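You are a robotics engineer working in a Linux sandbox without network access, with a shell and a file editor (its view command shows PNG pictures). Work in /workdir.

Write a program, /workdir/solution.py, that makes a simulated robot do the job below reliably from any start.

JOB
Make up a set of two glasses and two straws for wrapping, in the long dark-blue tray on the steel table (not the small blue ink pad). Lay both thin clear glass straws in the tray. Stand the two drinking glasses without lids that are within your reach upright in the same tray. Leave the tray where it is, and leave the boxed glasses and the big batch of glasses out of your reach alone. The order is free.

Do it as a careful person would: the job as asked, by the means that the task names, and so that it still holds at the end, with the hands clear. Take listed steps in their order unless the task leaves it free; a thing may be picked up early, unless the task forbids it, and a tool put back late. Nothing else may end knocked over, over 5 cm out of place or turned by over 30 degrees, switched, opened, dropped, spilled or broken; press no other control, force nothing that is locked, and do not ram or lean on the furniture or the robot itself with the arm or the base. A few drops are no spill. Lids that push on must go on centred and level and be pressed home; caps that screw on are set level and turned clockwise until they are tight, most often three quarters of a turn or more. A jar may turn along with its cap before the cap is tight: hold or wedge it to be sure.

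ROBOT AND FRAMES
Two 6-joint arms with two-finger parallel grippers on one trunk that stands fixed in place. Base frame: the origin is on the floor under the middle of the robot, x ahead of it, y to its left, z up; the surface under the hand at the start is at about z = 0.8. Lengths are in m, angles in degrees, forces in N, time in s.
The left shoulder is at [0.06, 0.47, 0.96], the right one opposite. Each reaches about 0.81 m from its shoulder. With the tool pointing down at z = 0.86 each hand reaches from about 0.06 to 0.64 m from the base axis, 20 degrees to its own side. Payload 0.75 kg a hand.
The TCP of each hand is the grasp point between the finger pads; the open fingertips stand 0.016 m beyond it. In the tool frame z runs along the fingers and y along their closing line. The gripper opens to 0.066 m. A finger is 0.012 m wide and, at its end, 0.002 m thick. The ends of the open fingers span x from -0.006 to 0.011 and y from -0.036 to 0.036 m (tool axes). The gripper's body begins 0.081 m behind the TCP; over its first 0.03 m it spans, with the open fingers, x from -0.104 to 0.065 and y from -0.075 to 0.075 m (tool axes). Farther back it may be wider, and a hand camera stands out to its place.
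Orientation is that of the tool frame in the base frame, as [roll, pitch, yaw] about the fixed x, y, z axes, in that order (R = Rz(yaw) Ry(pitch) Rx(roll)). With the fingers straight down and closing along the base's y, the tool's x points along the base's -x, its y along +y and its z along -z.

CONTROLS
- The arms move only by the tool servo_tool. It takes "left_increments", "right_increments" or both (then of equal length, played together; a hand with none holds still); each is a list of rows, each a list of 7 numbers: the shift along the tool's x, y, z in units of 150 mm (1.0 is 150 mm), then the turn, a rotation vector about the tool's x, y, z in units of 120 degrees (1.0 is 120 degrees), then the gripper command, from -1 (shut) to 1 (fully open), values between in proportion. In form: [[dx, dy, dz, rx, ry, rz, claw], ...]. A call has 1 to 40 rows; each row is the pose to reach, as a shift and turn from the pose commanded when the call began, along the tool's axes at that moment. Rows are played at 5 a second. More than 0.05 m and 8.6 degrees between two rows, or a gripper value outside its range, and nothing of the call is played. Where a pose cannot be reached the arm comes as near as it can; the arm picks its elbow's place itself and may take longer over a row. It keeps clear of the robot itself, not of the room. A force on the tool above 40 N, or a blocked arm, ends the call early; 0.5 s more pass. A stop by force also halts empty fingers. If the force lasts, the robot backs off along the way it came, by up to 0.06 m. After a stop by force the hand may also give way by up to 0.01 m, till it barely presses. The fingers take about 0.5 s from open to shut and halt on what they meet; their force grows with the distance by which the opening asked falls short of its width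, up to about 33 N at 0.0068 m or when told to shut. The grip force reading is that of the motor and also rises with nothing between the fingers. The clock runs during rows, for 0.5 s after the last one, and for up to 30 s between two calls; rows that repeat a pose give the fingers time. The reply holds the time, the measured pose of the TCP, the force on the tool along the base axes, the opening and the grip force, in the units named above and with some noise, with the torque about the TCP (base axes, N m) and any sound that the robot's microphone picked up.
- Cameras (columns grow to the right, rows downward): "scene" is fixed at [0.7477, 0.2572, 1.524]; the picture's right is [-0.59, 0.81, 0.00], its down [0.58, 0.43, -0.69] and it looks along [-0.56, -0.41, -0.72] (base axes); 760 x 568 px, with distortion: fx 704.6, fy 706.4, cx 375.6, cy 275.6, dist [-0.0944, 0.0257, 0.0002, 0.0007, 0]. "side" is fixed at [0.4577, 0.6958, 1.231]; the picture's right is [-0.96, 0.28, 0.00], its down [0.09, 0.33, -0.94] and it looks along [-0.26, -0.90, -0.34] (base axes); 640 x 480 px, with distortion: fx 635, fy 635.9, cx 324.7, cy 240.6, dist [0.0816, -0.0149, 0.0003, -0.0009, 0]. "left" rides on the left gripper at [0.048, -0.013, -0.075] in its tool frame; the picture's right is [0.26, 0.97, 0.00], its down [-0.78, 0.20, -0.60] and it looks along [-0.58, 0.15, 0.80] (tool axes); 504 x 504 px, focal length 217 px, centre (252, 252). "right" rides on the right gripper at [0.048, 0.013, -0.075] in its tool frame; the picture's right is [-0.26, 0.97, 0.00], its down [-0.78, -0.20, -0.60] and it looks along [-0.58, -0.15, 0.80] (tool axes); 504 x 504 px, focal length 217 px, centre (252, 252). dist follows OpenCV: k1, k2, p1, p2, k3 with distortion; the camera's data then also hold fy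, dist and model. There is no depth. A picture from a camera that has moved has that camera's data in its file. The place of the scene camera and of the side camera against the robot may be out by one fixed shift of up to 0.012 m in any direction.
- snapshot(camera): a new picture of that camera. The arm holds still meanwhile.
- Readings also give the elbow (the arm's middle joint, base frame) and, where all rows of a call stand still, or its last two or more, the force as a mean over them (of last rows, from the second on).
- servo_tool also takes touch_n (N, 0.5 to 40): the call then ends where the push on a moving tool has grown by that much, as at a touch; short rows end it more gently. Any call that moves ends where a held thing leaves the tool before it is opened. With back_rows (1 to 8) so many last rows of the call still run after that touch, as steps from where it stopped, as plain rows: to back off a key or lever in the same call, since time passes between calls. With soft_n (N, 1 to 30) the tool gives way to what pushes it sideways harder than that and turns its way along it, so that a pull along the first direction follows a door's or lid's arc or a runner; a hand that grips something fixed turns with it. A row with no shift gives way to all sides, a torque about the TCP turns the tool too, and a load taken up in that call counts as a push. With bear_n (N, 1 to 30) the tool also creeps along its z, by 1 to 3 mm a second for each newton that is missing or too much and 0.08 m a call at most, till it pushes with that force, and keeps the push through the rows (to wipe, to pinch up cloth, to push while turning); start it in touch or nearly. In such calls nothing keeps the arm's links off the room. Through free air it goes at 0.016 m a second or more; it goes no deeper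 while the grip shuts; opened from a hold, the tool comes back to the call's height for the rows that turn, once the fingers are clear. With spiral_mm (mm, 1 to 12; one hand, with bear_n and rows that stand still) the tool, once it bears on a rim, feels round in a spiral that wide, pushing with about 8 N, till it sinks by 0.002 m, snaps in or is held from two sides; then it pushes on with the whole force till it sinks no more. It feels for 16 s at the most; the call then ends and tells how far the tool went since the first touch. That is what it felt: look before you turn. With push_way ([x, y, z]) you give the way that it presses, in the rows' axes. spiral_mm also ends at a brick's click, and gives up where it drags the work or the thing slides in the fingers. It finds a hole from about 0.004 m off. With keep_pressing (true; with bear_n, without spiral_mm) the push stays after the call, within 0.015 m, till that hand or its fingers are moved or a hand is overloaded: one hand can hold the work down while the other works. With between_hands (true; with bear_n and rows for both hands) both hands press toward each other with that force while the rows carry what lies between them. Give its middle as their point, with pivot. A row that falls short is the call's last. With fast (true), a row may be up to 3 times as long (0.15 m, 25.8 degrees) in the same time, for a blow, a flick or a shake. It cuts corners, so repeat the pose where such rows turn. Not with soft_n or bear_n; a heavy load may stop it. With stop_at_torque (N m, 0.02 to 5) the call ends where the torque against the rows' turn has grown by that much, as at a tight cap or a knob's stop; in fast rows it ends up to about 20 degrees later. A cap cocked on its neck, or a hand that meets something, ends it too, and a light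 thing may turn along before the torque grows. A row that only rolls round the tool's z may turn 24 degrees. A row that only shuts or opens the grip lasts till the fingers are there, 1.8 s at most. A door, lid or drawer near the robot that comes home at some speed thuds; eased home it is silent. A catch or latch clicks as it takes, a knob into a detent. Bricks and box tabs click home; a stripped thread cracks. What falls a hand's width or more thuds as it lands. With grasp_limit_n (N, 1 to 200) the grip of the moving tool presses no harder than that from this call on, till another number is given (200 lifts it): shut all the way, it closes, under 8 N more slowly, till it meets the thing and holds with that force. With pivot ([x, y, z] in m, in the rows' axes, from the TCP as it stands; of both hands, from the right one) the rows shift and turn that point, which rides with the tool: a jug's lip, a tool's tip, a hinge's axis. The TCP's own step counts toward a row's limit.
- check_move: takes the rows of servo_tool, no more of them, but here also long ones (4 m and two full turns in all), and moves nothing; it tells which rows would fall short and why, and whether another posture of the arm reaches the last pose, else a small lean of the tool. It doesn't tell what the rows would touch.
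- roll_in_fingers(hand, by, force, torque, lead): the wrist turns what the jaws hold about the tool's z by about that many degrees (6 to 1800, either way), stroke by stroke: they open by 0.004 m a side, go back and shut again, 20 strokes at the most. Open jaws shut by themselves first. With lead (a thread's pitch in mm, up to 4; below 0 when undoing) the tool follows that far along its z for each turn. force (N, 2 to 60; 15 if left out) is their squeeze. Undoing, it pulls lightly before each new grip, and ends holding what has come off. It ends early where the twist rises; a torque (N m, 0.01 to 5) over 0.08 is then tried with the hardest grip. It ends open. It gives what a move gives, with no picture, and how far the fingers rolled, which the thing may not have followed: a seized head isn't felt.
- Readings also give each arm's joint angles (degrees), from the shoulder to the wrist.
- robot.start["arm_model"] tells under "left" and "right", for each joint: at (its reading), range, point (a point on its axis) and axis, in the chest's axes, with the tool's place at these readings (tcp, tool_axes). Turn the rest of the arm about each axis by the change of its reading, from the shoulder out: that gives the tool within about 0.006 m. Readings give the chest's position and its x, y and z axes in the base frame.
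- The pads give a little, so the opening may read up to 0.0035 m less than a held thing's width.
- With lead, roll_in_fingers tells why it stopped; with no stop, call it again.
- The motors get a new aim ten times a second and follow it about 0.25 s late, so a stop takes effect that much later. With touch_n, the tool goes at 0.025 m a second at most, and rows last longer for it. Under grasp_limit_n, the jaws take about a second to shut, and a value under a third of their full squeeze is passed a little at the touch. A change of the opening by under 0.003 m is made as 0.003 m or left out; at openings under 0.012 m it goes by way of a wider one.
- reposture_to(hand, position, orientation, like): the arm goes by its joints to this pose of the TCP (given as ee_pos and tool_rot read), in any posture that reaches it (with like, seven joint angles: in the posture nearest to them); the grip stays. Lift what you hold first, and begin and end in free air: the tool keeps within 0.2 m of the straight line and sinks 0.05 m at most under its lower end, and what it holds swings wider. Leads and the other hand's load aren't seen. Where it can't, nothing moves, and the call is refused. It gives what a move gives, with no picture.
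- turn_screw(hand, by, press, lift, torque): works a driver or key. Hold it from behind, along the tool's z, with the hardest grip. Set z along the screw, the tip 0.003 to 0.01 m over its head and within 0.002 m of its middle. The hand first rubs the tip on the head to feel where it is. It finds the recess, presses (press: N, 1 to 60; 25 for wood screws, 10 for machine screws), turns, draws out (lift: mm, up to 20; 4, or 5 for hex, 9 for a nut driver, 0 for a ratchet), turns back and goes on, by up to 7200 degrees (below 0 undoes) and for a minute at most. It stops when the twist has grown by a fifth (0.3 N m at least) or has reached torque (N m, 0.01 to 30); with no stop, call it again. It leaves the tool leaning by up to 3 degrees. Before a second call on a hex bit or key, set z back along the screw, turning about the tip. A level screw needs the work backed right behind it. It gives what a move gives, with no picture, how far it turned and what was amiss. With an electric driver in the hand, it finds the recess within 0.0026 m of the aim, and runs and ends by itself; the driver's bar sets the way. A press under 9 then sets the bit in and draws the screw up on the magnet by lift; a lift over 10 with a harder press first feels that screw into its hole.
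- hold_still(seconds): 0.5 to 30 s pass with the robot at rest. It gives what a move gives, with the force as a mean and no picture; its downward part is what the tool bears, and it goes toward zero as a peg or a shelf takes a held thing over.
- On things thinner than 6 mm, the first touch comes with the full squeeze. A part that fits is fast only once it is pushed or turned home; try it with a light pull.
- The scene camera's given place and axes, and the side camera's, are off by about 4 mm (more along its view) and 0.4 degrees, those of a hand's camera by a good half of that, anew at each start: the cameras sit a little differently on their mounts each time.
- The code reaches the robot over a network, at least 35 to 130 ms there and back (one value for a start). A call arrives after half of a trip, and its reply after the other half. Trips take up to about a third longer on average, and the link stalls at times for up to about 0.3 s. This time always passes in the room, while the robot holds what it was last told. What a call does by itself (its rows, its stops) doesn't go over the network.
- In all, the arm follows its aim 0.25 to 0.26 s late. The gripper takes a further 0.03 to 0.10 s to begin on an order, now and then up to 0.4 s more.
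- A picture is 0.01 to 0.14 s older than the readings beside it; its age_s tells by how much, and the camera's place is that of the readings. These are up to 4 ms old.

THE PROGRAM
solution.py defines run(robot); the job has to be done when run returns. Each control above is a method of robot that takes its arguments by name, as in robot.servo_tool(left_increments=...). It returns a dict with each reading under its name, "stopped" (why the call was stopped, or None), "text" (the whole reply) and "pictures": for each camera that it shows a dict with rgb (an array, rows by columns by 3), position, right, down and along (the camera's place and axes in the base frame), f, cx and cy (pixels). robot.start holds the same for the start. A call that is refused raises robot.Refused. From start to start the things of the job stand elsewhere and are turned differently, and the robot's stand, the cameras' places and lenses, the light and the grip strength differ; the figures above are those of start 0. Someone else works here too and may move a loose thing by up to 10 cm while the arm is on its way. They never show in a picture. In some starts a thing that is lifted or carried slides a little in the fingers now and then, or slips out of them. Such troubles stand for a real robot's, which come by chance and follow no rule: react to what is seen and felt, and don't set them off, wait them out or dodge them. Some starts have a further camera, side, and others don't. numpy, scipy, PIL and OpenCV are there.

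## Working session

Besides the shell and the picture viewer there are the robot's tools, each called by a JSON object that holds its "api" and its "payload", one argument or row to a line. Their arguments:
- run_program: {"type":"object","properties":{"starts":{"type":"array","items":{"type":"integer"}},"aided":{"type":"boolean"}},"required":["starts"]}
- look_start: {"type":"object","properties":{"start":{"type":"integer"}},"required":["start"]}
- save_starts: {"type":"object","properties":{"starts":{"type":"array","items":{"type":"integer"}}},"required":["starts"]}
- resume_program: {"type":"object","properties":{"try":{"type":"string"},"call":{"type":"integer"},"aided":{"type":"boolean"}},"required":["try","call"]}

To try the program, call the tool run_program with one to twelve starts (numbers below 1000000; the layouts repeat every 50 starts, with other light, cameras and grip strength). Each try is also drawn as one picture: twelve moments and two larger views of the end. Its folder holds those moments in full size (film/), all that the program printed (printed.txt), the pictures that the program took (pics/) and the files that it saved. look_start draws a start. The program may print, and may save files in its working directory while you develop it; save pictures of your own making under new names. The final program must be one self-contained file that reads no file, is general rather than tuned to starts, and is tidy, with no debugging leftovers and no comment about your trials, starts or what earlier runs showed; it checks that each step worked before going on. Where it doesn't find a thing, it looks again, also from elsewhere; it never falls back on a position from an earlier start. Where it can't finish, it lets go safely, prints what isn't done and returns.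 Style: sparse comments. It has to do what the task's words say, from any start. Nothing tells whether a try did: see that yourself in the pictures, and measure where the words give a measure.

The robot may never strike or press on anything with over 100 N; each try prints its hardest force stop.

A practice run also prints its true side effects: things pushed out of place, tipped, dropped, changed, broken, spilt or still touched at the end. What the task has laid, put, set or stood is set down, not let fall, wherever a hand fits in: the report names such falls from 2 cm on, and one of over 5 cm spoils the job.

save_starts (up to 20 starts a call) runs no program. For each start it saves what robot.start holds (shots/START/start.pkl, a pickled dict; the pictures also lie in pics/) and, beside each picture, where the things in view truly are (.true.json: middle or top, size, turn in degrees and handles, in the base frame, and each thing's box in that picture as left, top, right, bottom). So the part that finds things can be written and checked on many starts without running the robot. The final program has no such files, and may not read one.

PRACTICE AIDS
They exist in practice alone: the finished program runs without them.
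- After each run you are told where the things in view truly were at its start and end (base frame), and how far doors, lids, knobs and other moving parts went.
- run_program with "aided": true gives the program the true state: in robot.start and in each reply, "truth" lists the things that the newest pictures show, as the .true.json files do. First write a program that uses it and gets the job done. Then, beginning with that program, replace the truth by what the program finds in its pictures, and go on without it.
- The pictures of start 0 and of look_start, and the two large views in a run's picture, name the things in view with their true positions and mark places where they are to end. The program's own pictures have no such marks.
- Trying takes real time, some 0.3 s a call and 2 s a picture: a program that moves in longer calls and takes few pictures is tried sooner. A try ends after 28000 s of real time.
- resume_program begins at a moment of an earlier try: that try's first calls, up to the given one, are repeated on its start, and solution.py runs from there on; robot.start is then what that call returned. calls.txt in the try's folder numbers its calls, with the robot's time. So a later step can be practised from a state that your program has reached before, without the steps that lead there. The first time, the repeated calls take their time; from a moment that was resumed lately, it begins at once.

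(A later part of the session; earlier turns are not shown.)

```bash
cd /workdir && cat src/m_motion.py src/p_plan.py
```

```text
# ---------------------------------------------------------------- moving the arms

# For each joint: a constant part, and a part per metre that the wrist is out from the shoulder.
FRICTION = np.radians([[0.14, 0.25, 0.32, 0.16, 0.2, 0.16], [0.0, 1.8, 0.26, 0.0, 0.2, 0.0]])
SAG = np.radians([[0.0, 0.14, -0.25, 0.0, 0.0, 0.0], [0.0, -3.25, -0.36, 0.0, 0.0, 0.0]])
TRIM_LIMIT = np.radians([[1.2], [0.4]])


class Trouble(Exception):
    """A step did not work; the things have to be looked at afresh."""


def gap(T0, T1):
    """Distance and angle between two poses."""
    cosine = (np.sum(T0[:3, :3] * T1[:3, :3]) - 1) / 2
    return np.linalg.norm(T1[:3, 3] - T0[:3, 3]), np.arccos(np.clip(cosine, -1, 1))


def posed(stance):
    return pose(stance[:3], pointing_down(*stance[3:]))


def along_path(stances, stride, turn, gently=False):
    """Poses along a path of stances, at most about a stride or a turn apart."""
    steps = np.diff(stances, axis=0)
    spans = np.maximum(np.linalg.norm(steps[:, :3], axis=1) / stride, np.linalg.norm(steps[:, 3:], axis=1) / turn)
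    marks = np.r_[0, np.cumsum(spans + 1e-6)]
    count = np.arange(np.ceil(marks[-1]) + 2 * (gently and marks[-1] > 1))
    pace = np.minimum(np.minimum(count, count[::-1]) + 1, 3 if gently else 1)
    times = np.cumsum(pace) / pace.sum() * marks[-1]
    return [posed(s) for s in np.array([np.interp(times, marks, column) for column in np.transpose(stances)]).T]


class Arm:
    """Moves one hand to true poses, allowing for its joints' offsets, sag and friction."""

    def __init__(self, robot, rig, hand):
        self.robot, self.rig, self.hand, self.chain = robot, rig, hand, rig.chain[hand]
        self.side = 1 if hand == "left" else -1
        self.aperture, self.load = FULL_OPENING, None
        self.take(robot.start)
        self.way, self.trim = np.zeros(6), np.zeros((2, 6))
        self.commanded, self.lost = self.chain.tool(self.aim(self.q)), True

    def take(self, reply):
        self.stopped = reply.get("stopped") or ("out of reach" if "out of reach" in reply["text"] else None)
        self.q = self.chain.joints(read_pose(reply, self.hand))
        self.opening = reply[self.hand + "_opening"]

    @property
    def pose(self):
        return self.chain.tool(self.q + self.rig.offset[self.hand])

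    def joints(self, T):
        return self.chain.joints(T) - self.rig.offset[self.hand]

    def stance(self, T):
        """Position, yaw, pitch and roll, with the yaw inside the wrist's range."""
        yaw, roll, rest = Rotation.from_matrix(T[:3, :3]).as_euler("ZXY")
        turn = self.joints(T)[0]
        return np.r_[T[:3, 3], turn + wrap(yaw - turn), wrap(np.pi - rest), roll]

    def strain(self, T):
        """How awkward a pose is; infinite where the arm can't take it."""
        _, lean, elbow, twist, wrist, roll = np.degrees(self.joints(T))
        if not (lean < 79 and 17 < elbow < 150 and abs(twist) < 110 and 12 < wrist < 122 and abs(roll) < 165):
            return np.inf
        return max(0, 50 - elbow) ** 2 / 300 + max(0, wrist - 108) / 10 + max(0, abs(roll) - 140) / 20

    def aim(self, q):
        """The angles to ask for so that the joints stop at q, coming the way that they are going."""
        out = np.array([1, self.chain.upper * np.sin(q[1]) + self.chain.fore * np.sin(q[1] + q[2])])
        return q + out @ SAG + self.trim[0] + self.way * (out @ FRICTION + self.trim[1])

    def anchor(self, T):
        """Rows count from the commanded pose, which is only known roughly at first and after a stop."""
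        self.way = np.zeros(6)
        T = self.chain.tool(self.aim(self.joints(T)))
        angles = Rotation.from_matrix(T[:3, :3]).as_euler("xyz", degrees=True)
        self.take(self.robot.reposture_to(hand=self.hand, position=T[:3, 3].tolist(), orientation=angles.tolist()))
        self.commanded, self.lost, self.trim[0] = T, bool(self.stopped), 0

    def play(self, commands, **options):
        """Sends commanded poses; False where a call ended early."""
        claw = float(np.clip(2 * self.aperture / FULL_OPENING - 1, -1, 1))
        while commands:
            rows, last = [], self.commanded
            while commands and len(rows) < 40:
                distance, angle = gap(last, commands[0])
                parts = np.ceil(max(distance / 0.048, angle / np.radians(8.3)))
                step = np.linalg.inv(last) @ commands[0]
                last = commands.pop(0) if parts <= 1 else last @ nudge(np.r_[step[:3, 3], rotation_vector(step[:3, :3])] / parts)
                step = np.linalg.inv(self.commanded) @ last
                rows.append(np.r_[step[:3, 3] / 0.15, np.degrees(rotation_vector(step[:3, :3])) / 120, claw].tolist())
            self.take(self.robot.servo_tool(**{self.hand + "_increments": rows}, **options))
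            self.commanded = last
            if self.stopped:
                self.commanded, self.lost, self.way = self.chain.tool(self.q), True, np.zeros(6)
                return False
        return True

    def follow(self, *path, speed):
        commands, before = [], self.q
        stances = [self.stance(T) for T in (self.pose, *path)]
        for T in along_path(stances, speed / 5, np.radians(min(6.4, 52 * speed)), gently=True):
            q = before + wrap(self.joints(T) - before)
            self.way = np.clip(self.way + (q - before) / np.radians(0.06), -1, 1)
            commands.append(self.chain.tool(self.aim(q)))
            before = q
        return self.play(commands + commands[-1:])

    def move(self, *path, speed=0.18):
        """Goes through free air, and learns from what it falls short by."""
        if not self.follow(*path, speed=speed):
            raise Trouble(f"the {self.hand} arm was stopped: {self.stopped}")
        if gap(self.pose, path[-1])[0] > 0.025:
            raise Trouble(f"the {self.hand} arm is held up")
        miss = wrap(self.joints(path[-1]) - self.q) * (np.abs(self.way) == 1)
        self.trim = np.clip(self.trim + [0.45 * miss, 0.2 * miss * self.way], -TRIM_LIMIT, TRIM_LIMIT)

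    def settle(self, T, tolerance=0.0015):
        for _ in range(3):
            if gap(self.pose, T)[0] > tolerance:
                self.move(T, speed=0.05)

    def grip(self, aperture, rows=4, **options):
        self.aperture = aperture
        return self.play([self.commanded] * rows, **options)


# ---------------------------------------------------------------- planning

TIP = np.array([0.005, 0.0, 0.016])
BODY = lattice(np.linspace(-0.104, 0.07, 8), np.linspace(-0.075, 0.075, 7), (-0.075, -0.13))
CRUISE, STRAW_LIFT, GLASS_LIFT = 1.0, 0.034, 0.032
STRAW_LANE, LANE_ROLL = 0.044, np.radians(22)
PINCH_R, PINCH_DEPTH, PINCH_APERTURE = 0.0315, 0.022, 0.03
SLOTS = np.linspace(-0.068, 0.068, 11)
TOO_RISKY = 25

StrawPlan = namedtuple("StrawPlan", "cost arm straw along pitch roll aperture lane facing")
GlassPlan = namedtuple("GlassPlan", "cost arm rim spot pitch yaw spot_yaw")


class Block:
    """An upright obstacle. Coming within its margin costs, touching it costs its weight."""

    def __init__(self, frame, half, radius, top, margin, weight):
        self.frame, self.half, self.radius, self.top, self.margin, self.weight = frame, half, radius, top, margin, weight

    def distance(self, points):
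        out = np.abs(within(self.frame, points)[..., :2]) - self.half
        aside = np.linalg.norm(np.maximum(out, 0), axis=-1) + np.minimum(out.max(-1), 0) - self.radius
        above = points[..., 2] - self.top
        return np.hypot(np.maximum(aside, 0), np.maximum(above, 0)) + np.minimum(np.maximum(aside, above), 0)

    def cost(self, points):
        return self.weight * np.maximum(1 - self.distance(points).min(-1) / self.margin, 0) ** 2


# The robot's own stand, and the sides of the table where other equipment is kept.
SURROUNDINGS = [Block(pose([-0.33, 0, 0]), (0.5, 1), 0, 0.88, 0.02, 25),
                Block(pose([0.62, -0.45, 0]), (0.1, 0.2), 0.04, 1.1, 0.05, 1.5),
                Block(pose([0.42, -0.45, 0]), (0.1, 0.25), 0.01, 0.84, 0.02, 0.5),
                Block(pose([0.45, 0.6, 0]), (0.1, 0.22), 0.01, 0.88, 0.02, 1.5)]


def glass_block(rim):
    return Block(pose(rim), (0, 0), GLASS_R, rim[2], 0.02, 30)


def straw_block(straw):
    return Block(straw, (STRAW_HALF, 0), STRAW_R, straw[2, 3] + STRAW_R, 0.007, 4)


def wall_blocks(tray):
    return [Block(tray @ pose(np.r_[way * (TRAY_HALF - 0.003), 0]), np.abs(way[::-1]) * TRAY_HALF, 0.003,
                  TABLE + TRAY_TOP, 0.004, 1) for way in np.r_[np.eye(2), -np.eye(2)]]


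def hand_points(aperture):
    levels = np.array([finger_corners(side, aperture).reshape(3, 4, 3) for side in (-1, 1)])
    shares = np.linspace(0, 1, 5)[:, None, None, None, None]
    return np.r_[BODY, (levels[:, :-1] * (1 - shares) + levels[:, 1:] * shares).reshape(-1, 3)]


def straw_points(straw):
    return carried(straw, lattice(np.linspace(-0.11, 0.11, 15), (-STRAW_R, STRAW_R), (-STRAW_R,)))


def glass_points(rim):
    return rim + np.array([GLASS_R * heading(a) - h * UP for a in np.arange(16) * np.pi / 8 for h in (0, GLASS_HEIGHT)])


def risks(arm, poses, points, blocks):
    """For each pose, its strain plus how near the forearm and the points on the tool come to the blocks."""
    T = np.array(poses)
    wrist = T[:, :3, 3] - arm.chain.hand * T[:, :3, 2]
    back = unit((arm.chain.shoulder - wrist) * [1, 1, 0]) + 0.2 * UP
    forearm = wrist[:, None] + np.linspace(0, 0.15, 4)[:, None] * back[:, None] - 0.035 * UP
    world = np.concatenate([points @ T[:, :3, :3].transpose(0, 2, 1) + T[:, None, :3, 3], forearm], 1)
    return np.array([arm.strain(one) for one in T]) + sum(block.cost(world) for block in blocks)


def overhead(arm, T):
    """The pose at cruising height above another, drawn in as far as the arm needs."""
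    inward = unit((arm.chain.shoulder - T[:3, 3]) * [1, 1, 0])
    options = [shifted(T, max(CRUISE - T[2, 3], 0) * UP + pull * inward) for pull in np.arange(0, 0.16, 0.01)]
    return next((o for o in options if arm.strain(o) < max(arm.strain(T), 0.5) + 0.5), options[-1])


def route(arm, start, goal, points, blocks, level):
    """A clear way, over the top or else level: its worst risk and its poses."""
    first, last = arm.stance(start), arm.stance(goal)
    if level:
        vias = np.array([first + (last - first) * share for share in (1 / 3, 2 / 3)])
    else:
        vias = np.array([arm.stance(overhead(arm, T)) for T in (start, goal)])
    floor = risks(arm, [start, goal], points, blocks).max()

    def rate(vias):
        path = along_path([first, *vias, last], 0.012, np.radians(5))
        values = risks(arm, path, points, blocks)
        return values.max() + 0.02 * values.sum() + 0.03 * len(path), values.max()

    random, (cost, worst) = np.random.default_rng(0), rate(vias)
    spread = np.array([0.05, 0.05, 0, 0.4, 0, 0] if level else [0.03, 0.03, 0.02, 0.2, 0.1, 0])
    for _ in range(150):
        if worst < floor + 0.6:
            break
        trial = vias + random.normal(size=(random.integers(1, 3), 6)) * spread * random.uniform(0.2, 1.5)
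        rating = rate(trial)
        if rating[0] < cost:
            vias, (cost, worst) = trial, rating
    return worst, [posed(via) for via in vias] + [goal]


def reaching(point, R, depth):
    """The tool's pose with a point between the fingers, that deep behind their tips."""
    return pose(point - R @ (TIP - depth * UP), R)


def straw_grip(straw, along, pitch, roll):
    """The camera faces along the straw's x axis."""
    R = pointing_down(np.arctan2(straw[1, 0], straw[0, 0]), pitch, roll)
    return reaching(carried(straw, np.array([along, 0, 0])), R, STRAW_R - 0.006 * np.sin(abs(pitch)))


def lane_pose(tray, lane, facing):
    return tray @ flat_pose(0, lane * STRAW_LANE, np.pi * (facing < 0), FLOOR + STRAW_R - TABLE)


def lane_grip(tray, lane, facing, along, pitch):
    """The fingers lean toward the wall, so that the straw gets close to it."""
    return straw_grip(lane_pose(tray, lane, facing), along, pitch, lane * facing * LANE_ROLL)


def showing_grip(tray, lane, facing, along, pitch):
    """The straw is held up over the tray's dark floor, where it shows best."""
    return shifted(lane_grip(tray, 0.3 * lane, facing, along, pitch), STRAW_LIFT * UP)


def plan_straw(arms, tray, straw, lane, blocks):
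    """The best way to take a straw to one side of the tray, or None."""
    plans = []
    walls = wall_blocks(tray)
    for arm, along, pitch in itertools.product(arms, (-0.05, -0.03, 0, 0.03), np.radians([0, 10, 20, 30])):
        options = list(itertools.product((straw, straw @ flat_pose(0, 0, np.pi, 0)), np.radians([0, -12, 12, -22, 22])))
        picks = []
        for aperture, extra in ((0.032, 0), (0.02, 1)):
            costs = risks(arm, [straw_grip(s, along, pitch, roll) for s, roll in options], hand_points(aperture), blocks + walls)
            picks += [(cost + extra + 14 * roll ** 2, s, roll, aperture) for cost, (s, roll) in zip(costs, options)]
        picks.sort(key=lambda pick: pick[0])
        for facing in (-1, 1):
            lay = lane_grip(tray, lane, facing, along, pitch)
            poses = [lay, shifted(lay, STRAW_LIFT * UP), showing_grip(tray, lane, facing, along, pitch)]
            base = risks(arm, poses, hand_points(0.014), blocks).max()
            base += 60 * (along + 0.05) + 12 * (pitch - np.radians(12)) ** 2
            for cost, s, roll, aperture in picks[:6]:
                turn = abs(arm.stance(lay)[3] - arm.stance(straw_grip(s, along, pitch, roll))[3])
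                plans.append(StrawPlan(base + cost + 0.5 * turn ** 2, arm, s, along, pitch, roll, aperture, lane, facing))
    best = None
    for plan in sorted(plans, key=lambda p: p.cost)[:12]:
        if plan.cost < (best.cost if best else TOO_RISKY):
            grip = straw_grip(plan.straw, plan.along, plan.pitch, plan.roll)
            points = np.r_[hand_points(0.008), within(grip, straw_points(plan.straw))]
            ends = shifted(grip, STRAW_LIFT * UP), showing_grip(tray, lane, plan.facing, plan.along, plan.pitch)
            cost = plan.cost + route(plan.arm, *ends, points, blocks, level=True)[0] / 2
            best = plan._replace(cost=cost) if cost < (best.cost if best else TOO_RISKY) else best
    return best


def beyond_tray(tray, point):
    """How far a point is outside the tray's inner wall; below zero inside."""
    return (np.abs(within(tray, point)[..., :2]) - TRAY_INNER).max(-1)


def glass_grip(arm, rim, yaw, pitch):
    """One finger inside the rim and one outside, with the glass on the arm's own side of the hand."""
    R = pointing_down(yaw, pitch)
    return reaching(rim - arm.side * PINCH_R * R[:, 1] - PINCH_DEPTH / 2 * np.cos(pitch) * UP, R, PINCH_DEPTH / 2)


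GLASS_PITCHES = np.radians([10, 15, 20, 25, 30])


def glass_grips(arms, rim, blocks):
    """For each arm and pitch, the least risk of working a glass at that place, and the yaw for it."""
    grips = {}
    for arm, pitch in itertools.product(arms, GLASS_PITCHES):
        away = rim - arm.chain.shoulder
        turns = np.radians(np.arange(-75, 76, 15))
        yaws = np.arctan2(away[1], away[0]) + turns
        poses = [shifted(glass_grip(arm, rim, yaw, pitch), z * UP) for z in (0, GLASS_LIFT) for yaw in yaws]
        costs = risks(arm, poses, hand_points(PINCH_APERTURE), blocks).reshape(2, -1).max(0) + 0.2 * turns ** 2
        grips[arm, pitch] = costs.min(), yaws[costs.argmin()]
    return grips


def plan_transfer(rim, picks, spot, places):
    plans = [GlassPlan(picks[key][0] + places[key][0] + 25 * (key[1] - GLASS_PITCHES[0]) ** 2 + 2,
                       key[0], rim, spot, key[1], picks[key][1], places[key][1]) for key in picks]
    return min(plans, key=lambda plan: plan.cost)


def slot_rim(tray, slot, aside=0.0):
    return carried(tray, np.array([slot, aside, FLOOR + GLASS_HEIGHT - TABLE]))


def plan_glasses(arms, tray, loose, standing, spots, blocks):
    """The first move of the best way to bring the loose glasses into the tray, by way of a spot if need be."""
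    blocks = blocks + [glass_block(rim) for rim in standing]
    slots = [slot_rim(tray, slot) for slot in SLOTS]
    at_slots = [glass_grips(arms, rim, blocks) for rim in slots]
    at_spots = [glass_grips(arms, rim, blocks) for rim in spots]
    onward = [[plan_transfer(spot, picks, slot, places).cost for spot, picks in zip(spots, at_spots)]
              for slot, places in zip(slots, at_slots)]
    moves = []
    for k, rim in enumerate(loose):
        picks = glass_grips(arms, rim, blocks + [glass_block(other) for other in loose[:k] + loose[k + 1:]])
        relays = [plan_transfer(rim, picks, spot, places) for spot, places in zip(spots, at_spots)]
        moves.append([min([plan_transfer(rim, picks, slot, places)]
                          + [relay._replace(cost=relay.cost + rest) for relay, rest in zip(relays, rests)],
                          key=lambda plan: plan.cost) for slot, places, rests in zip(slots, at_slots, onward)])

    def cost(choice):
        rims = standing + [slots[k] for k in choice]
        crowding = sum(glass_block(a).cost(glass_points(b)) for a, b in itertools.combinations(rims, 2))
        return crowding + sum(ways[k].cost + (SLOTS[k] / SLOTS[-1]) ** 6 for ways, k in zip(moves, choice))

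    choice = min(itertools.product(range(len(slots)), repeat=len(loose)), key=cost)
    plans = [ways[k] for ways, k in zip(moves, choice) if ways[k].cost < TOO_RISKY]
    return max(plans, key=lambda plan: plan.spot[0], default=None) if cost(choice) < 2 * TOO_RISKY else None
```

```bash
cd /workdir && cat src/r_job.py; cat dev/build.sh dev/probe.py dev/extra.py dev/tap.py dev/rep.py
```

```text
# ---------------------------------------------------------------- the job

# Places of the left hand (x, y, z, yaw, pitch, roll) that show the table from many sides; mirrored for the right.
PARK = (0.24, 0.42, 1.1, -35, 0, 0)
SURVEY = ((0.23, 0.26, 1.04, -100, 15, 30), (0.36, 0.13, 1.05, -150, -10, -5), (0.29, 0.18, 1.03, -90, -25, 15),
          (0.21, 0.21, 1.03, -90, -20, 30), (0.34, 0.0, 1.03, -30, 25, 20), (0.36, 0.09, 1.03, 60, -25, -15),
          (0.23, 0.08, 1.05, 70, -20, -25), (0.33, 0.15, 1.03, -20, 0, -30))
STRAW_SEEN, GLASS_SEEN, TRAY_SEEN = 0.22, 0.24, 0.3
ALL_THINGS = Block(np.eye(4), (2, 2), 0, TABLE + GLASS_HEIGHT, 0.03, 30)
ROUNDS = 8


def mirrored(arm, place):
    x, y, z, yaw, pitch, roll = place
    return posed(np.r_[x, arm.side * y, z, np.radians([arm.side * yaw, pitch, arm.side * roll])])


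def tilt(axis):
    return np.arccos(np.clip(axis[2], -1, 1))


def without(things, one):
    return [thing for thing in things if not np.allclose(thing[..., -1][:3] if thing.ndim > 1 else thing,
                                                         one[..., -1][:3] if one.ndim > 1 else one)]


class Job:
    def __init__(self, robot):
        self.robot, self.rig = robot, Rig(robot.start)
        self.arms = [Arm(robot, self.rig, hand) for hand in HANDS]
        self.random = np.random.default_rng(0)
        self.tray, self.table = None, None
        self.straws, self.lanes, self.glasses, self.standing = [], {}, [], []

    # Looking

    def look(self, camera):
        reply = self.robot.snapshot(camera=camera)
        opening = {arm.hand: arm.opening for arm in self.arms}.get(camera)
        return self.rig.view(camera, reply["pictures"][camera], opening)

    def tour(self, vary):
        for arm in self.arms:
            self.park(arm)
        views = [self.look(camera) for camera in self.robot.start["pictures"] if camera not in HANDS]
        for arm in self.arms:
            arm.aperture = FULL_OPENING
            for place in SURVEY:
                changes = self.random.uniform(-1, 1, (8, 6)) * [0.03, 0.04, 0, 15, 5, 5] * vary
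                options = [mirrored(arm, place + change) for change in changes]
                self.travel(arm, next((T for T in options if arm.strain(T) < 1), mirrored(arm, place)), [ALL_THINGS])
                views.append(self.look(arm.hand))
            self.park(arm)
        return views

    def survey(self, vary):
        """Finds the tray and sorts the straws and glasses into those in their places and the others."""
        views = self.tour(vary)
        rough = find_tray(views)
        if rough is None:
            raise Trouble("the tray was not found")
        if self.tray is not None and rough[:3, 0] @ self.tray[:3, 0] < 0:
            rough = rough @ flat_pose(0, 0, np.pi, 0)
        for learn in (False, True)[self.tray is None:]:
            tray, share = self.rig.fit(views, rough, learn)
            if share > 0.5:
                break
        if share < TRAY_SEEN:
            raise Trouble("the tray was not seen clearly")
        self.tray = tray
        rims = [rim for rim, strength in find_glasses(work_chart(views, TABLE + GLASS_HEIGHT + 0.001), 2)
                if strength > GLASS_SEEN]
        self.standing = [rim for rim in rims if beyond_tray(tray, rim) < 0.005 - GLASS_R]
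        self.glasses = [rim for rim in rims if beyond_tray(tray, rim) >= 0.005 - GLASS_R]
        for view in views:
            hide_walls(view, tray)
        self.table = work_chart(views, TABLE + STRAW_R)
        seen = [straw for straw, strength in find_straws(self.table, tray, 2) if strength > STRAW_SEEN]
        lanes = {self.lane_of(straw): straw for straw in seen if self.lane_of(straw)}
        self.straws = [straw for straw in seen if not self.lane_of(straw)]
        self.lanes = {**self.lanes, **lanes} if len({*self.lanes, *lanes}) + len(self.straws) <= 2 else lanes

    def lane_of(self, straw):
        """The side of the tray that a straw lies along, else 0."""
        ends = within(self.tray, carried(straw, np.array([[-STRAW_HALF, 0, 0], [STRAW_HALF, 0, 0]])))
        lane = int(np.sign(ends[:, 1].sum()))
        return lane * bool((np.abs(ends[:, :2] * [1, lane] - [0, 0.047]) < [0.13, 0.011]).all())

    def tray_from(self, view):
        """The tray as this one picture shows it, which takes out what error is left in the arm."""
        tray, share = self.rig.fit([view], self.tray, reaches=(14, 9, 6, 4, 3))
        seen_from = view.T
        self.rig.place(view)
        tray = view.T @ np.linalg.inv(seen_from) @ tray
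        if share < TRAY_SEEN or gap(tray, self.tray)[0] > 0.015:
            return self.tray
        return flat_pose(*tray[:2, 3], np.arctan2(tray[1, 0], tray[0, 0]))

    # Going about

    def blocks(self, but=None):
        def others(things):
            return things if but is None else [t for t in things if t.shape != but.shape or not np.allclose(t[:3, 3] if t.ndim > 1 else t, but[:3, 3] if t.ndim > 1 else but)]
        return (SURROUNDINGS + [glass_block(rim) for rim in others(self.glasses + self.standing)]
                + [straw_block(straw) for straw in others(self.straws)])

    def travel(self, arm, goal, blocks, load=None, speed=0.18):
        points = hand_points(arm.aperture) if load is None else np.r_[hand_points(arm.opening), load]
        worst, path = route(arm, arm.pose, goal, points, blocks, level=load is not None)
        if worst > TOO_RISKY:
            raise Trouble(f"the {arm.hand} arm has no clear way")
        arm.move(*path, speed=speed)

    def park(self, arm):
        goal = mirrored(arm, PARK)
        if gap(arm.pose, goal)[0] > 0.03:
            arm.move(*route(arm, arm.pose, goal, hand_points(arm.aperture), self.blocks(), level=False)[1])
        if arm.lost:
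            arm.anchor(goal)

    def approach(self, arm, goal, aperture):
        for other in self.arms:
            if other is not arm:
                self.park(other)
        if arm.pose[2, 3] < CRUISE - 0.05:
            arm.move(route(arm, arm.pose, goal, hand_points(arm.aperture), self.blocks(), level=False)[1][0])
        arm.aperture = aperture
        self.travel(arm, goal, self.blocks() + wall_blocks(self.tray))

    def check_hold(self, arm, least, most):
        if not least < arm.opening < most:
            raise Trouble(f"the {arm.hand} hand does not hold what it should")

    # Straws

    def next_straw(self):
        free = [lane for lane in (-1, 1) if lane not in self.lanes]
        plans = [[plan_straw(self.arms, self.tray, straw, lane, self.blocks(straw)) for lane in free]
                 for straw in self.straws]
        pairings = [[plans[k][lane] for k, lane in enumerate(order)]
                    for order in itertools.permutations(range(len(free)), len(plans))]
        best = min(pairings, key=lambda pairing: sum(plan.cost if plan else 2 * TOO_RISKY for plan in pairing))
        return min(filter(None, best), key=lambda plan: plan.cost, default=None)

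    def lay_straw(self, plan):
        arm, blocks, form = plan.arm, self.blocks(plan.straw), (plan.along, plan.pitch, plan.roll)
        self.approach(arm, shifted(straw_grip(plan.straw, *form), 0.024 * UP), plan.aperture)
        straw = self.confirm_straw(arm, plan.straw)
        grip = straw_grip(straw, *form)
        arm.settle(shifted(grip, 0.024 * UP))
        arm.move(shifted(grip, 0.008 * UP), speed=0.05)
        arm.follow(shifted(grip, -(0.004 + 0.005 * abs(plan.roll)) * UP), speed=0.03)
        arm.load = grip
        arm.grip(0, 6, grasp_limit_n=15)
        self.check_hold(arm, 0.003, 0.011)
        self.straws = without(self.straws, plan.straw)
        arm.move(shifted(grip, STRAW_LIFT * UP), speed=0.06)
        self.check_hold(arm, 0.003, 0.011)

        showing = showing_grip(self.tray, plan.lane, plan.facing, plan.along, plan.pitch)
        self.travel(arm, showing, blocks, within(grip, straw_points(straw)), speed=0.1)
        self.check_hold(arm, 0.003, 0.011)
        view = self.look(arm.hand)
        tray = self.tray_from(view)
        along = self.held_along(view, plan)
        lay = lane_grip(tray, plan.lane, plan.facing, along, plan.pitch)
        arm.move(shifted(lay, 0.028 * UP), speed=0.06)
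        arm.settle(shifted(lay, 0.028 * UP), 0.003)
        arm.move(shifted(lay, 0.009 * UP), speed=0.04)
        arm.settle(shifted(lay, 0.009 * UP))
        arm.follow(shifted(lay, -0.002 * UP), speed=0.03)
        arm.grip(0.014)
        arm.load = None
        arm.move(shifted(lay, 0.03 * UP), shifted(showing, 0.02 * UP), speed=0.06)
        self.lanes[plan.lane] = self.confirm_laid(arm, lane_pose(tray, plan.lane, plan.facing))

    def confirm_straw(self, arm, straw):
        view = self.look(arm.hand)
        hide_walls(view, self.tray)
        found, strength, share = refit_straw([view], straw, (0.03, 0.01), 0.08)
        if strength < 0.15:
            raise Trouble("the straw is not where it was")
        return found

    def held_along(self, view, plan):
        return plan.along

    def confirm_laid(self, arm, straw):
        self.look(arm.hand)
        return straw

    # Glasses

    def free_spots(self):
        """Places for a glass on the bare table between the arms."""
        spots = lattice(np.arange(table_front(self.table) + 0.06, 0.43, 0.03), np.arange(-0.12, 0.15, 0.03),
                        [TABLE + GLASS_HEIGHT])
        return [spot for spot in spots if beyond_tray(self.tray, spot) > GLASS_R + 0.025
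                and all(block.distance(spot * [1, 1, 0]) > GLASS_R + 0.02 for block in self.blocks())]

    def move_glass(self, plan):
        arm, blocks = plan.arm, self.blocks(plan.rim)
        hover = (PINCH_DEPTH + 0.014) * UP
        self.approach(arm, shifted(glass_grip(arm, plan.rim, plan.yaw, plan.pitch), hover), PINCH_APERTURE)
        rim = self.confirm_glass(arm, plan.rim)[0]
        grip = glass_grip(arm, rim, plan.yaw, plan.pitch)
        arm.settle(shifted(grip, hover))
        arm.move(grip, speed=0.05)
        arm.settle(grip)
        arm.load = grip
        arm.grip(0, 6, grasp_limit_n=200)
        self.check_hold(arm, 0.0012, 0.012)
        self.glasses, self.standing = without(self.glasses, plan.rim), without(self.standing, plan.rim)
        arm.move(shifted(grip, GLASS_LIFT * UP), speed=0.05)
        self.check_hold(arm, 0.0012, 0.012)
        held = self.held_glass(self.look(arm.hand), np.linalg.inv(grip) @ pose(rim))

        def holding(spot, height):
            T = glass_grip(arm, spot, plan.spot_yaw, plan.pitch)
            axis = T[:3, :3] @ held[:3, 2]
            R = rotation(unit(np.cross(axis, UP)) * tilt(axis)) @ T[:3, :3]
            return pose(spot + height * UP - R @ held[:3, 3], R)

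        spot = plan.spot
        self.travel(arm, holding(spot, GLASS_LIFT), blocks + wall_blocks(self.tray),
                    carried(held, glass_points(np.zeros(3))), speed=0.1)
        for height in (GLASS_LIFT, 0.012):
            self.check_hold(arm, 0.0012, 0.012)
            view = self.look(arm.hand)
            held = self.held_glass(view, held)
            if beyond_tray(self.tray, plan.spot) < 0:
                spot = carried(self.tray_from(view), within(self.tray, plan.spot))
            arm.settle(holding(spot, height))
            if height > 0.02:
                arm.move(holding(spot, 0.012), speed=0.04)
        arm.follow(holding(spot, -0.004), speed=0.03)
        arm.grip(0.026)
        arm.load = None
        arm.move(shifted(arm.pose, hover + 0.004 * UP), speed=0.05)
        rim, axis = self.confirm_glass(arm, spot)
        (self.standing if beyond_tray(self.tray, rim) < 0 else self.glasses).append(rim)

    def confirm_glass(self, arm, rim):
        view = self.look(arm.hand)
        found, axis, strength = fit_glass([(view, view.T)], rim, UP, (0.012, 0.012, 0.004), 0.05)
        if strength < 0.15:
            raise Trouble("the glass is not where it should be")
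        return np.r_[found[:2], rim[2]], axis

    def held_glass(self, view, guess):
        """The pose of the glass's rim in the hand."""
        rim, axis, strength = fit_glass([(view, view.T)], *(view.tool @ guess)[:3, [3, 2]].T, (0.012, 0.012, 0.025), 0.2)
        if strength < 0.15:
            raise Trouble("the glass was not seen in the hand")
        return np.linalg.inv(view.tool) @ pose(rim, rotation(unit(np.cross(UP, axis)) * tilt(axis)))

    # The whole

    def let_go(self, arm):
        """Sets down what the hand still holds where it was taken, and lifts the hand clear."""
        if arm.load is None:
            return
        home, arm.load = arm.load, None
        if arm.opening > 0.0012:
            height = max(arm.pose[2, 3] - home[2, 3], 0) * UP
            if gap(arm.pose, shifted(home, height))[0] > 0.01:
                arm.follow(shifted(arm.pose, 0.04 * UP - height), shifted(home, 0.04 * UP), speed=0.08)
            arm.follow(shifted(home, -0.002 * UP), speed=0.03)
        arm.grip(0.024)
        arm.follow(shifted(arm.pose, 0.045 * UP), speed=0.05)

    def work(self):
        while self.straws:
            plan = self.next_straw()
            if plan is None:
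                raise Trouble("a straw can't be reached")
            self.lay_straw(plan)
        while self.glasses:
            plan = plan_glasses(self.arms, self.tray, self.glasses, self.standing, self.free_spots(), SURROUNDINGS)
            if plan is None:
                raise Trouble("a glass can't be reached")
            self.move_glass(plan)

    def run(self):
        for attempt in range(ROUNDS):
            try:
                self.survey(vary=attempt > 0)
                if len(self.lanes) == len(self.standing) == 2:
                    return
                if attempt > 1 or len(self.straws) + len(self.lanes) == len(self.glasses + self.standing) == 2:
                    self.work()
            except Trouble as trouble:
                print(f"Looking afresh: {trouble}.")
                for arm in self.arms:
                    self.let_go(arm)
        print(f"Not done: {2 - len(self.lanes)} straws and {2 - len(self.standing)} glasses are not in the tray.")


def run(robot):
    Job(robot).run()
cd /workdir/dev
if [ "$1" = final ]; then cat ../src/[a-y]_*.py > ../solution.py; else cat ../src/[a-y]_*.py tap.py probe.py $1 > ../solution.py; fi
python -m py_compile ../solution.py && wc -l ../solution.py
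np.set_printoptions(suppress=True,linewidth=200,precision=1)
import sys,traceback
ROUNDS=3
EV=[]
def _spy(owner,name,show=None):
    f=owner[name] if isinstance(owner,dict) else getattr(owner,name)
    def g(*a,**k):
        TAP.tag=name if not isinstance(owner,dict) else TAP.tag
        out=f(*a,**k)
        if show:EV.append((name,len(TAP.log)-1,show(a,k,out)))
        return out
    if isinstance(owner,dict):owner[name]=g
    else:setattr(owner,name,g)
def _plain(p):return p and {k:(v.hand if k=='arm' else v) for k,v in p._asdict().items()}
G_=globals()
_spy(G_,'fit_glass',lambda a,k,o:(a[1:],o));_spy(G_,'refit_straw',lambda a,k,o:(a[1:],o))
_spy(G_,'find_straws',lambda a,k,o:o);_spy(G_,'find_glasses',lambda a,k,o:o);_spy(G_,'plan_glasses',lambda a,k,o:_plain(o))
_spy(Job,'next_straw',lambda a,k,o:_plain(o));_spy(Job,'tray_from',lambda a,k,o:o)
_fit=Rig.fit
def _f(s,views,rough,learn=False,**k):
    o=_fit(s,views,rough,learn,**k);EV.append(('fit',len(TAP.log)-1,(len(views),learn,o,dict(s.offset),dict(s.slip))));return o
Rig.fit=_f
for n in('survey','lay_straw','move_glass','confirm_straw','held_along','confirm_laid','confirm_glass','held_glass','let_go'):
    if hasattr(Job,n):_spy(Job,n)
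_T=Trouble.__init__
def _ti(s,*a):_T(s,*a);EV.append(('trouble',len(TAP.log)-1,a[0]))
Trouble.__init__=_ti
def run(robot):
    global TAP
    TAP=Tap(robot)
    try:Job(TAP).run()
    finally:TAP.save();pickle.dump(EV,open('ev.pkl','wb'))
def _more(name):
    f=getattr(Job,name)
    def g(s,*a):
        o=f(s,*a);TAP.tag='x'+name;TAP.snapshot(camera='scene');TAP.snapshot(camera='side');return o
    setattr(Job,name,g)
_more('held_along');_more('confirm_laid')
ROUNDS=2
import pickle
class Tap:
    def __init__(s,robot):
        s.robot=robot;s.start=robot.start;s.Refused=robot.Refused;s.log=[('start',{},s.strip(robot.start))];s.last=robot.start;s.tag=''
    def strip(s,r):
        r=dict(r);r['pictures']={c:{k:(v if k!='rgb' else cv2.imencode('.png',v)[1]) for k,v in p.items()} for c,p in r.get('pictures',{}).items()}
        return r
    def __getattr__(s,name):
        def f(**kw):
            r=getattr(s.robot,name)(**kw);s.log.append((name,dict(kw,tag=s.tag),s.strip(r)));s.last=r;return r
        return f
    def save(s): pickle.dump(s.log,open('log.pkl','wb'))
    def true(s,name): return [t for t in s.last.get('truth',[]) if t['name']==name and 'centre' in t]
np.set_printoptions(suppress=True,linewidth=200,precision=1)
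from lib import *
import os
np.set_printoptions(precision=1)
D=np.degrees
def yaw(T):return np.arctan2(T[1,0],T[0,0])
def load_run(run):
    return pickle.load(open(f'/workdir/runs/{run}/log.pkl','rb')),pickle.load(open(f'/workdir/runs/{run}/ev.pkl','rb'))
def things(log,i,name):
    return [t for t in log[i][2].get('truth') or [] if t['name']==name and 'centre' in t]
def gauge(log,ev):
    n,i,o=[e for e in ev if e[0]=='fit'][0];tray=o[2][0]
    t=[t for k in range(i,0,-1) for t in things(log,k,'straw tray')][0]
    Tt=flat_pose(*t['centre'][:2],yaw(tray)+wrap(np.radians(t['yaw'])-yaw(tray),np.pi))
    return tray@np.linalg.inv(Tt),Tt,tray
def rig_at(log,ev,i):
    st=dict(log[0][2]);rig=Rig(st);o=[e for e in ev if e[0]=='fit' and e[2][0]>1]
    o=([e for e in o if e[1]<=i] or o)[-1][2];rig.offset,rig.slip=o[3],o[4];return rig
def view_at(log,ev,i):
    rig=rig_at(log,ev,i);(c,p),=log[i][2]['pictures'].items();p=dict(p,rgb=cv2.imdecode(p['rgb'],1) if p['rgb'].ndim<3 else p['rgb'])
    last=[r for n,kw,r in log[:i+1] if 'left_opening' in r][-1]
    return rig,rig.view(c,p,last.get(c+'_opening',0))
def report(run,full=False):
    log,ev=load_run(run);G,Tt,tray=gauge(log,ev);Ti=np.linalg.inv(Tt);Gi=np.linalg.inv(G)
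    def state(i):
        o=''
        for n in('glass straw','drinking glass','straw tray'):
            for t in things(log,i,n):
                p=carried(Ti,np.array(t['centre']))*1000
                if n=='straw tray' and np.abs(p[:2]).max()<.5:continue
                o+=f" {n[-5:].strip()[0]}({p[0]:.0f},{p[1]:.0f},{p[2]:.0f}"+(f" y{D(wrap(np.radians(t['yaw'])-yaw(Tt),np.pi)):.0f}" if n!='drinking glass' else '')+(f" t{t['tilt']:.0f})" if t.get('tilt') else ')')
        return o
    def serr(i,T):
        T=Gi@T;c=[t for k in range(i,max(i-30,0),-1) for t in things(log,k,'glass straw')][:8] if full=='x' else things(log,i,'glass straw')
        if not c:return '?'
        t=min(c,key=lambda t:np.linalg.norm(T[:3,3]-t['centre']));E=np.linalg.inv(T)@flat_pose(*t['centre'][:2],np.radians(t['yaw']),t['centre'][2])
        return f"[{E[0,3]*1000:.0f} {E[1,3]*1000:.1f} {D(wrap(yaw(E),np.pi)):.1f}]"
    def gerr(i,rim,axis=UP):
        p=carried(Gi,rim-.073*axis);c=things(log,i,'drinking glass')
        if not c:return '?'
        t=min(c,key=lambda t:np.linalg.norm(p-t['centre']));return f"{(np.array(t['centre'])-p)*1000} t{D(tilt(axis)):.1f}/{t.get('tilt')}"
    lines=[]
    for n,i,o in ev:
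        if n=='fit':s=f'{o[0]} learn={o[1]} share {o[2][1]:.2f} d{(o[2][0]-tray)[:2,3]*1000}'
        elif n=='tray_from':s=f'{within(tray,o[:3,3])[:2]*1000} {D(yaw(o)-yaw(tray)):.1f}'
        elif n=='find_straws':s=' '.join(f'{st:.2f} {within(tray,T[:3,3])[:2]*1000}' for T,st in o)
        elif n=='find_glasses':s=' '.join(f'{st:.2f} {within(tray,p)[:2]*1000}' for p,st in o)
        elif n=='refit_straw':s=f'str {o[1][1]:.2f} share {o[1][2]:.2f} err {serr(i,o[1][0])} guess err {serr(i,o[0][0])}'
        elif n=='fit_glass':s=f'str {o[1][2]:.2f} err {gerr(i,*o[1][:2])} guess {gerr(i,*o[0][:2])}'
        elif n in('next_straw','plan_glasses') and o:s=' '.join(f"{k}={v if isinstance(v,str) else (round(D(v)) if k in('pitch','roll','yaw','spot_yaw') else (within(tray,v[:3,3] if v.ndim>1 else v)[:2]*1000).round() if np.ndim(v) else round(v,3))}" for k,v in o.items())
        else:s=str(o)
        lines.append((i,1,f'{n} {s}'))
    last=None
    for i,(n,kw,r) in enumerate(log):
        if r.get('stopped'):lines.append((i,0,'STOP '+r['stopped'][:70]))
        if n=='snapshot' and kw.get('tag')!='survey':
            s=state(i);lines.append((i,0,f"  pic {kw['camera']} {kw['tag']}"+(s if s!=last else '')));last=s
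        if full and n=='servo_tool' and kw.get('tag')!='survey':
            h='left' if 'left_increments' in kw else 'right';T=rig_at(log,ev,i).chain[h];rig=rig_at(log,ev,i);T=T.tool(T.joints(read_pose(r,h))+rig.offset[h])
            lines.append((i,0,f"    {h[0]} n{len(kw[h+'_increments'])} tip {within(tray,carried(T,TIP))*1000} op {r[h+'_opening']*1000:.1f} F{r[h+'_ft_force']}"))
    print('==',run)
    for i,_,s in sorted(lines,key=lambda l:l[:2]):
        if full in(False,True) or full[0]<=i<=full[1]:print(i,s)
if __name__=='__main__':
    report(sys.argv[1],tuple(map(int,sys.argv[2:4])) if sys.argv[2:] else False)
```

```bash
cd /workdir/dev && cat lib.py st.py ph.py vt.py t_plan.py t_find.py; ls ../runs | tail -12; ls ../runs/011_start22; cat ../shots/0/pics/*scene*.true.json | head -c 3500
```

```text
import glob,pickle,sys
exec(''.join(open(f).read() for f in sorted(glob.glob('/workdir/src/[a-y]_*.py'))))
from sheet import loadlog,sheet
np.set_printoptions(suppress=True,linewidth=200,precision=2)
def run_views(run,rig=None):
    log=loadlog(run);rig=rig or Rig(log[0][2]);V=[];last=None
    for i,(n,kw,r) in enumerate(log):
        if 'left_opening' in r:last=r
        for c,p in r.get('pictures',{}).items():
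            v=rig.view(c,p,last.get(c+'_opening',0));v.truth=r.get('truth');v.index=i;v.tag=kw.get('tag');v.reply=last;V.append(v)
    return rig,V,log
def truth(V,name):
    out={}
    for v in V:
        for t in v.truth or []:
            if t['name']==name and 'centre' in t: out[tuple(t['centre'])]=t
    return list(out.values())
def show(v,gamma=.7): return (255*(v.rgb[...,::-1]/255)**gamma).astype(np.uint8).copy()
def dots(im,uv,col,k=1):
    for p in uv:
        if np.abs(p).max()<5000: cv2.circle(im,tuple((((p+.5)*k-.5)*16).astype(int)),12,col,-1,cv2.LINE_AA,4)
RUNS=[f'007_start{s}' for s in(0,5,6,10,16,17,20,25,31,35)]
def calibrated(run,count=None):
    rig,V,log=run_views(run);n=len(log[0][2]['pictures']);sub=V[n:][:count];tray,ag=rig.fit(sub,find_tray(sub),learn=True)
    t=truth(V[:n+3],'straw tray')[0];ty=np.arctan2(tray[1,0],tray[0,0])
    G=tray@np.linalg.inv(flat_pose(*t['centre'][:2],ty+wrap(np.radians(t['yaw'])-ty,np.pi)))
    for v in V[n+len(sub):]:rig.place(v)
    return rig,V,sub,tray,G
def draw_glass(v,T,rim,axis):
    im=show(v)
    for pts,tan in glass_outline(rim[None],axis[None],T[:3,3])[:2]:dots(im,v.project(pts[0],T),(0,255,0))
    return im
from rep import *
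def cases(runs,tag='held_along'):
    for run in runs:
        log,ev=load_run(run);G,Tt,tray=gauge(log,ev)
        for i,(n,kw,r) in enumerate(log):
            if n=='snapshot' and kw.get('tag')=='x'+tag and kw['camera']=='scene':
                plan=[e[2] for e in ev if e[0]=='next_straw' and e[1]<i][-1]
                V=[view_at(log,ev,k)[1] for k in(i-1,i,i+1)]
                held=np.linalg.inv(straw_grip(np.eye(4),plan['along'],plan['pitch'],0));S=V[0].tool@held
                tr=[e[2][2][0] for e in ev if e[0]=='fit' and e[1]<i and e[2][0]>1][-1]
                if tag!='held_along':S=lane_pose(tr,plan['lane'],plan['facing'])
                t=min([t for k in(i-1,i,i+1) for t in things(log,k,'glass straw')],key=lambda t:np.linalg.norm(carried(G,np.array(t['centre']))-S[:3,3]))
                yield f'{run[4:]} {i}',V,S,within(S,carried(G,np.array(t['centre']))),tr,plan,t,G
if __name__=='__main__':
    rows=[]
    for name,V,S,true,tr,plan,t,G in cases(sys.argv[1:]):
        row=[]
        for v in V:
            s=np.arange(-.14,.14,.0005);c=np.arange(-.016,.016,.0005);axis=carried(S,np.c_[s,0*s,0*s]);side=unit(np.cross(S[:3,0],v.eye-S[:3,3]))
            uv=v.project(axis[None]+c[:,None,None]*side);im=(255*(sample(v.rgb,uv)[...,::-1]/255)**.7*(.5+.5*v.sees(uv))[...,None]).astype(np.uint8).copy()
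            for e in(-.1,.1):x=int((true[0]+e+.14)/.0005);cv2.line(im,(x,0),(x,10),(0,255,0))
            cv2.putText(im,name,(200,12),0,.4,(0,255,255),1);row.append(np.pad(im,((2,2),(2,2),(0,0))))
        rows.append(np.hstack(row));print(name,true*1000)
    cv2.imwrite('sheet.jpg',np.vstack(rows),[1,95])
from rep import *
tag=sys.argv[1];ims=[]
for run in sys.argv[4:]:
    log,ev=load_run(run)
    for i,(n,kw,r) in enumerate(log):
        if n=='snapshot' and kw.get('tag')=='x'+tag and kw['camera']=='scene':
            for k in (i-1,i,i+1)[:int(sys.argv[2])]:
                rig,v=view_at(log,ev,k);im=show(v)
                if k>=i:
                    c=v.project(gauge(log,ev)[2][:3,3]).astype(int);im=np.pad(im,((200,200),(200,200),(0,0)))[c[1]+50:c[1]+350,c[0]+50:c[0]+350].copy()
                cv2.putText(im,f"{run[4:]} {k}",(5,20),0,.5,(0,255,255),1);ims.append(im)
sheet(ims,'sheet.jpg',cols=int(sys.argv[3]),size=1890//int(sys.argv[3]))
from rep import *
ims=[]
for a in sys.argv[1:]:
    run,idx=a.split(':');log,ev=load_run(run);G,Tt,tray=gauge(log,ev)
    for i in map(int,idx.split(',')):
        rig,v=view_at(log,ev,i);im=show(v);im[v.clear==0]=im[v.clear==0]*.8+[0,0,25]
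        t=[t for k in range(i,0,-1) for t in things(log,k,'straw tray')][0];tr=G@flat_pose(*t['centre'][:2],yaw(Tt)+wrap(np.radians(t['yaw'])-yaw(Tt),np.pi))
        dots(im,v.project(carried(tr,tray_outline(within(tr,v.eye))[0])),(0,255,0));dots(im,tray_edges(v,tr,9)[1],(0,0,255))
        cv2.putText(im,f"{run[4:]} {i}",(5,20),0,.6,(0,255,255),1);ims.append(im)
sheet(ims,'sheet.jpg',cols=3,size=630)
from lib import *
from common import load
import time
D=np.radians
class Fake:
    def __init__(s,d):s.start=d
def layout(s):
    d,th=load(s);rig=Rig(d);arms=[Arm(Fake(d),rig,h) for h in HANDS]
    N=lambda n:[t for t in th if t['name']==n and 'centre' in t]
    t=N('straw tray')[0];tray=flat_pose(*t['centre'][:2],D(t['yaw']))
    straws=[flat_pose(*t['centre'][:2],D(t['yaw']),TABLE+STRAW_R) for t in N('glass straw')]
    gl=[np.r_[t['centre'][:2],TABLE+GLASS_HEIGHT] for t in N('drinking glass')]
    b=N('spray bottle')[0];bottle=Block(flat_pose(*b['centre'][:2],D(b['yaw'])),np.array(b['size'][:2])/2,0,1.07,.02,1)
    return arms,tray,straws,gl,bottle,(.21 if b['centre'][0]<.52 else .26)
if __name__=='__main__':
  for s in map(int,sys.argv[2:]) if sys.argv[2:] else range(40):
    arms,tray,straws,gl,bottle,front=layout(s);t0=time.time();o=''
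    if sys.argv[1]=='s':
        P={(i,l):plan_straw(arms,tray,straws[i],l,SURROUNDINGS+[glass_block(g) for g in gl]+[straw_block(straws[1-i])]) for i in(0,1) for l in(-1,1)}
        l=min((-1,1),key=lambda l:sum(p.cost if p else 99 for p in(P[0,l],P[1,-l])))
        for p in(P[0,l],P[1,-l]):
            if not p:o+=' | none';continue
            T=straw_grip(p.straw,p.along,p.pitch,p.roll);L=lane_grip(tray,p.lane,p.facing,p.along,p.pitch);H=hand_points(p.aperture)
            dg=[min(glass_block(g).distance(carried(X,H)).min() for g in gl)*1000 for X in(T,L)]
            o+=f" | {p.cost:4.1f} {p.arm.hand[0]} a{p.along*1000:3.0f} p{np.degrees(p.pitch):2.0f} r{np.degrees(p.roll):3.0f} ap{p.aperture*1000:.0f} yaw{np.degrees(p.arm.stance(T)[3]):4.0f}>{np.degrees(p.arm.stance(L)[3]):4.0f} el{np.degrees(p.arm.joints(T)[2]):3.0f},{np.degrees(p.arm.joints(L)[2]):3.0f} g{dg[0]:3.0f},{dg[1]:3.0f}"
    else:
        spots=[p for p in lattice(np.arange(front+.06,.42,.035),np.arange(-.1,.12,.035),[TABLE+GLASS_HEIGHT]) if tray_block(tray).distance(p*[1,1,0])>GLASS_R+.02 and all(np.linalg.norm(p-g)>.095 for g in gl)]
        c,M=plan_glasses(arms,tray,gl,[],spots,SURROUNDINGS);o=f' {c:.1f} n{len(spots)}'
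        for p,slot in M:
            T=[glass_grip(p.arm,r,y,p.pitch) for r,y in((p.rim,p.yaw),(p.spot,p.spot_yaw))]
            o+=f" | {p.cost:4.1f} {p.arm.hand[0]} slot{slot*1000:4.0f} {'direct' if in_tray(tray,p.spot) else p.spot[:2]} p{np.degrees(p.pitch):2.0f} el{[int(np.degrees(p.arm.joints(shifted(X,GLASS_LIFT*UP))[2])) for X in T]} b{min(bottle.distance(carried(X,BODY)).min() for X in T)*1000:.0f}"
    print(s,o,round(time.time()-t0,1))
from lib import *
import time
for run in sys.argv[1:] or RUNS:
    rig,V,sub,tray,G=calibrated(run);t0=time.time();Gi=np.linalg.inv(G);o=''
    for v in sub:hide_walls(v,tray)
    ch=work_chart(sub,TABLE+STRAW_R);front=table_front(ch)
    for T,s in find_straws(ch,tray,3):
        T=Gi@T;t=min(truth(V,'glass straw'),key=lambda t:np.linalg.norm(T[:3,3]-t['centre']));E=np.linalg.inv(flat_pose(*t['centre'][:2],np.radians(t['yaw'])))@T
        o+=f" {s:.2f} ({E[0,3]*1000:4.0f} {E[1,3]*1000:4.1f} {np.degrees(wrap(np.arctan2(E[1,0],E[0,0]),np.pi)):4.1f})"
    o+=' |'
    for p,s in find_glasses(work_chart(sub,TABLE+GLASS_HEIGHT),3):
        p=carried(Gi,p);t=min(truth(V,'drinking glass'),key=lambda t:np.linalg.norm(p-t['centre']));o+=f" {s:.2f} {((p-t['centre'])[:2]*1000).round(1)}"
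    print(run[4:],round(front,3),o,round(time.time()-t0,1))
007_start5
007_start6
008_start10
008_start6
009_start1
009_start22
010_start1
010_start22
011_start1
011_start20
011_start22
011_start6
calls.txt
ev.pkl
film
film.png
log.pkl
pics
printed.txt
solution.py
{"time_s": 0.0, "things": [{"name": "glass straw", "centre": [0.25, -0.02, 0.804], "size": [0.2, 0.008, 0.008], "yaw": -90.0, "tilt": 0, "foot_top_z": [0.8, 0.808], "box": [364, 312, 499, 390]}, {"name": "straw tray", "top": [0.433, -0.114, 0.803], "size": [0.228, 0.108], "yaw": -91.0}, {"name": "glass straw", "centre": [0.402, 0.038, 0.804], "size": [0.2, 0.008, 0.008], "yaw": -4.0, "tilt": 0, "foot_top_z": [0.8, 0.808], "box": [341, 400, 452, 518]}, {"name": "drinking glass", "centre": [0.375, 0.14, 0.874], "size": [0.072, 0.07, 0.148], "yaw": -5.0, "tilt": 0, "foot_top_z": [0.8, 0.948], "box": [455, 388, 542, 519]}, {"name": "drinking glass", "centre": [0.3, -0.177, 0.874], "size": [0.072, 0.07, 0.148], "yaw": -82.0, "tilt": 0, "foot_top_z": [0.8, 0.948], "box": [273, 220, 336, 338]}, {"name": "ink pad", "centre": [0.39, 0.28, 0.808], "size": [0.11, 0.144, 0.016], "yaw": -90.0, "tilt": 0, "foot_top_z": [0.8, 0.816], "box": [532, 486, 679, 575]}, {"name": "kitchen scale tare button", "centre": [0.514, 0.255, 0.819], "handles": [[0.514, 0.255, 0.821]], "moves": "slides", "axis": [0.0, 0.0, -1.0], "now": -0.0, "shut_open": [0.0, 0.002]}, {"name": "straw tray", "centre": [0.433, -0.114, 0.811], "size": [0.24, 0.12, 0.022], "yaw": -91.0, "tilt": 0, "foot_top_z": [0.8, 0.822], "box": [173, 325, 387, 501]}, {"name": "sponge", "centre": [0.33, -0.33, 0.816], "corners": [[0.379, -0.308, 0.803], [0.291, -0.293, 0.803], [0.281, -0.352, 0.817], [0.369, -0.367, 0.829]], "top_z": 0.832, "box": [169, 241, 251, 311]}, {"name":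 "spray bottle trigger", "centre": [0.487, -0.384, 1.025], "handles": [[0.485, -0.391, 1.02]], "moves": "turns", "axis": [0.94, -0.34, 0.0], "pivot": [0.489, -0.381, 1.048], "now": -0.0, "shut_open": [0.0, 20.0]}, {"name": "rubber stamp", "centre": [0.4, 0.41, 0.837], "size": [0.056, 0.029, 0.074], "yaw": -85.0, "tilt": 0, "foot_top_z": [0.8, 0.873]}, {"name": "spray bottle", "centre": [0.5, -0.35, 0.935], "size": [0.111, 0.058, 0.27], "yaw": 70.0, "tilt": 0, "foot_top_z": [0.8, 1.07], "box": [19, 163, 136, 384]}, {"name": "kitchen scale", "centre": [0.6, 0.31, 0.809], "size": [0.17, 0.22, 0.018], "yaw": -90.0, "tilt": 0, "foot_top_z": [0.8, 0.818]}]}
```

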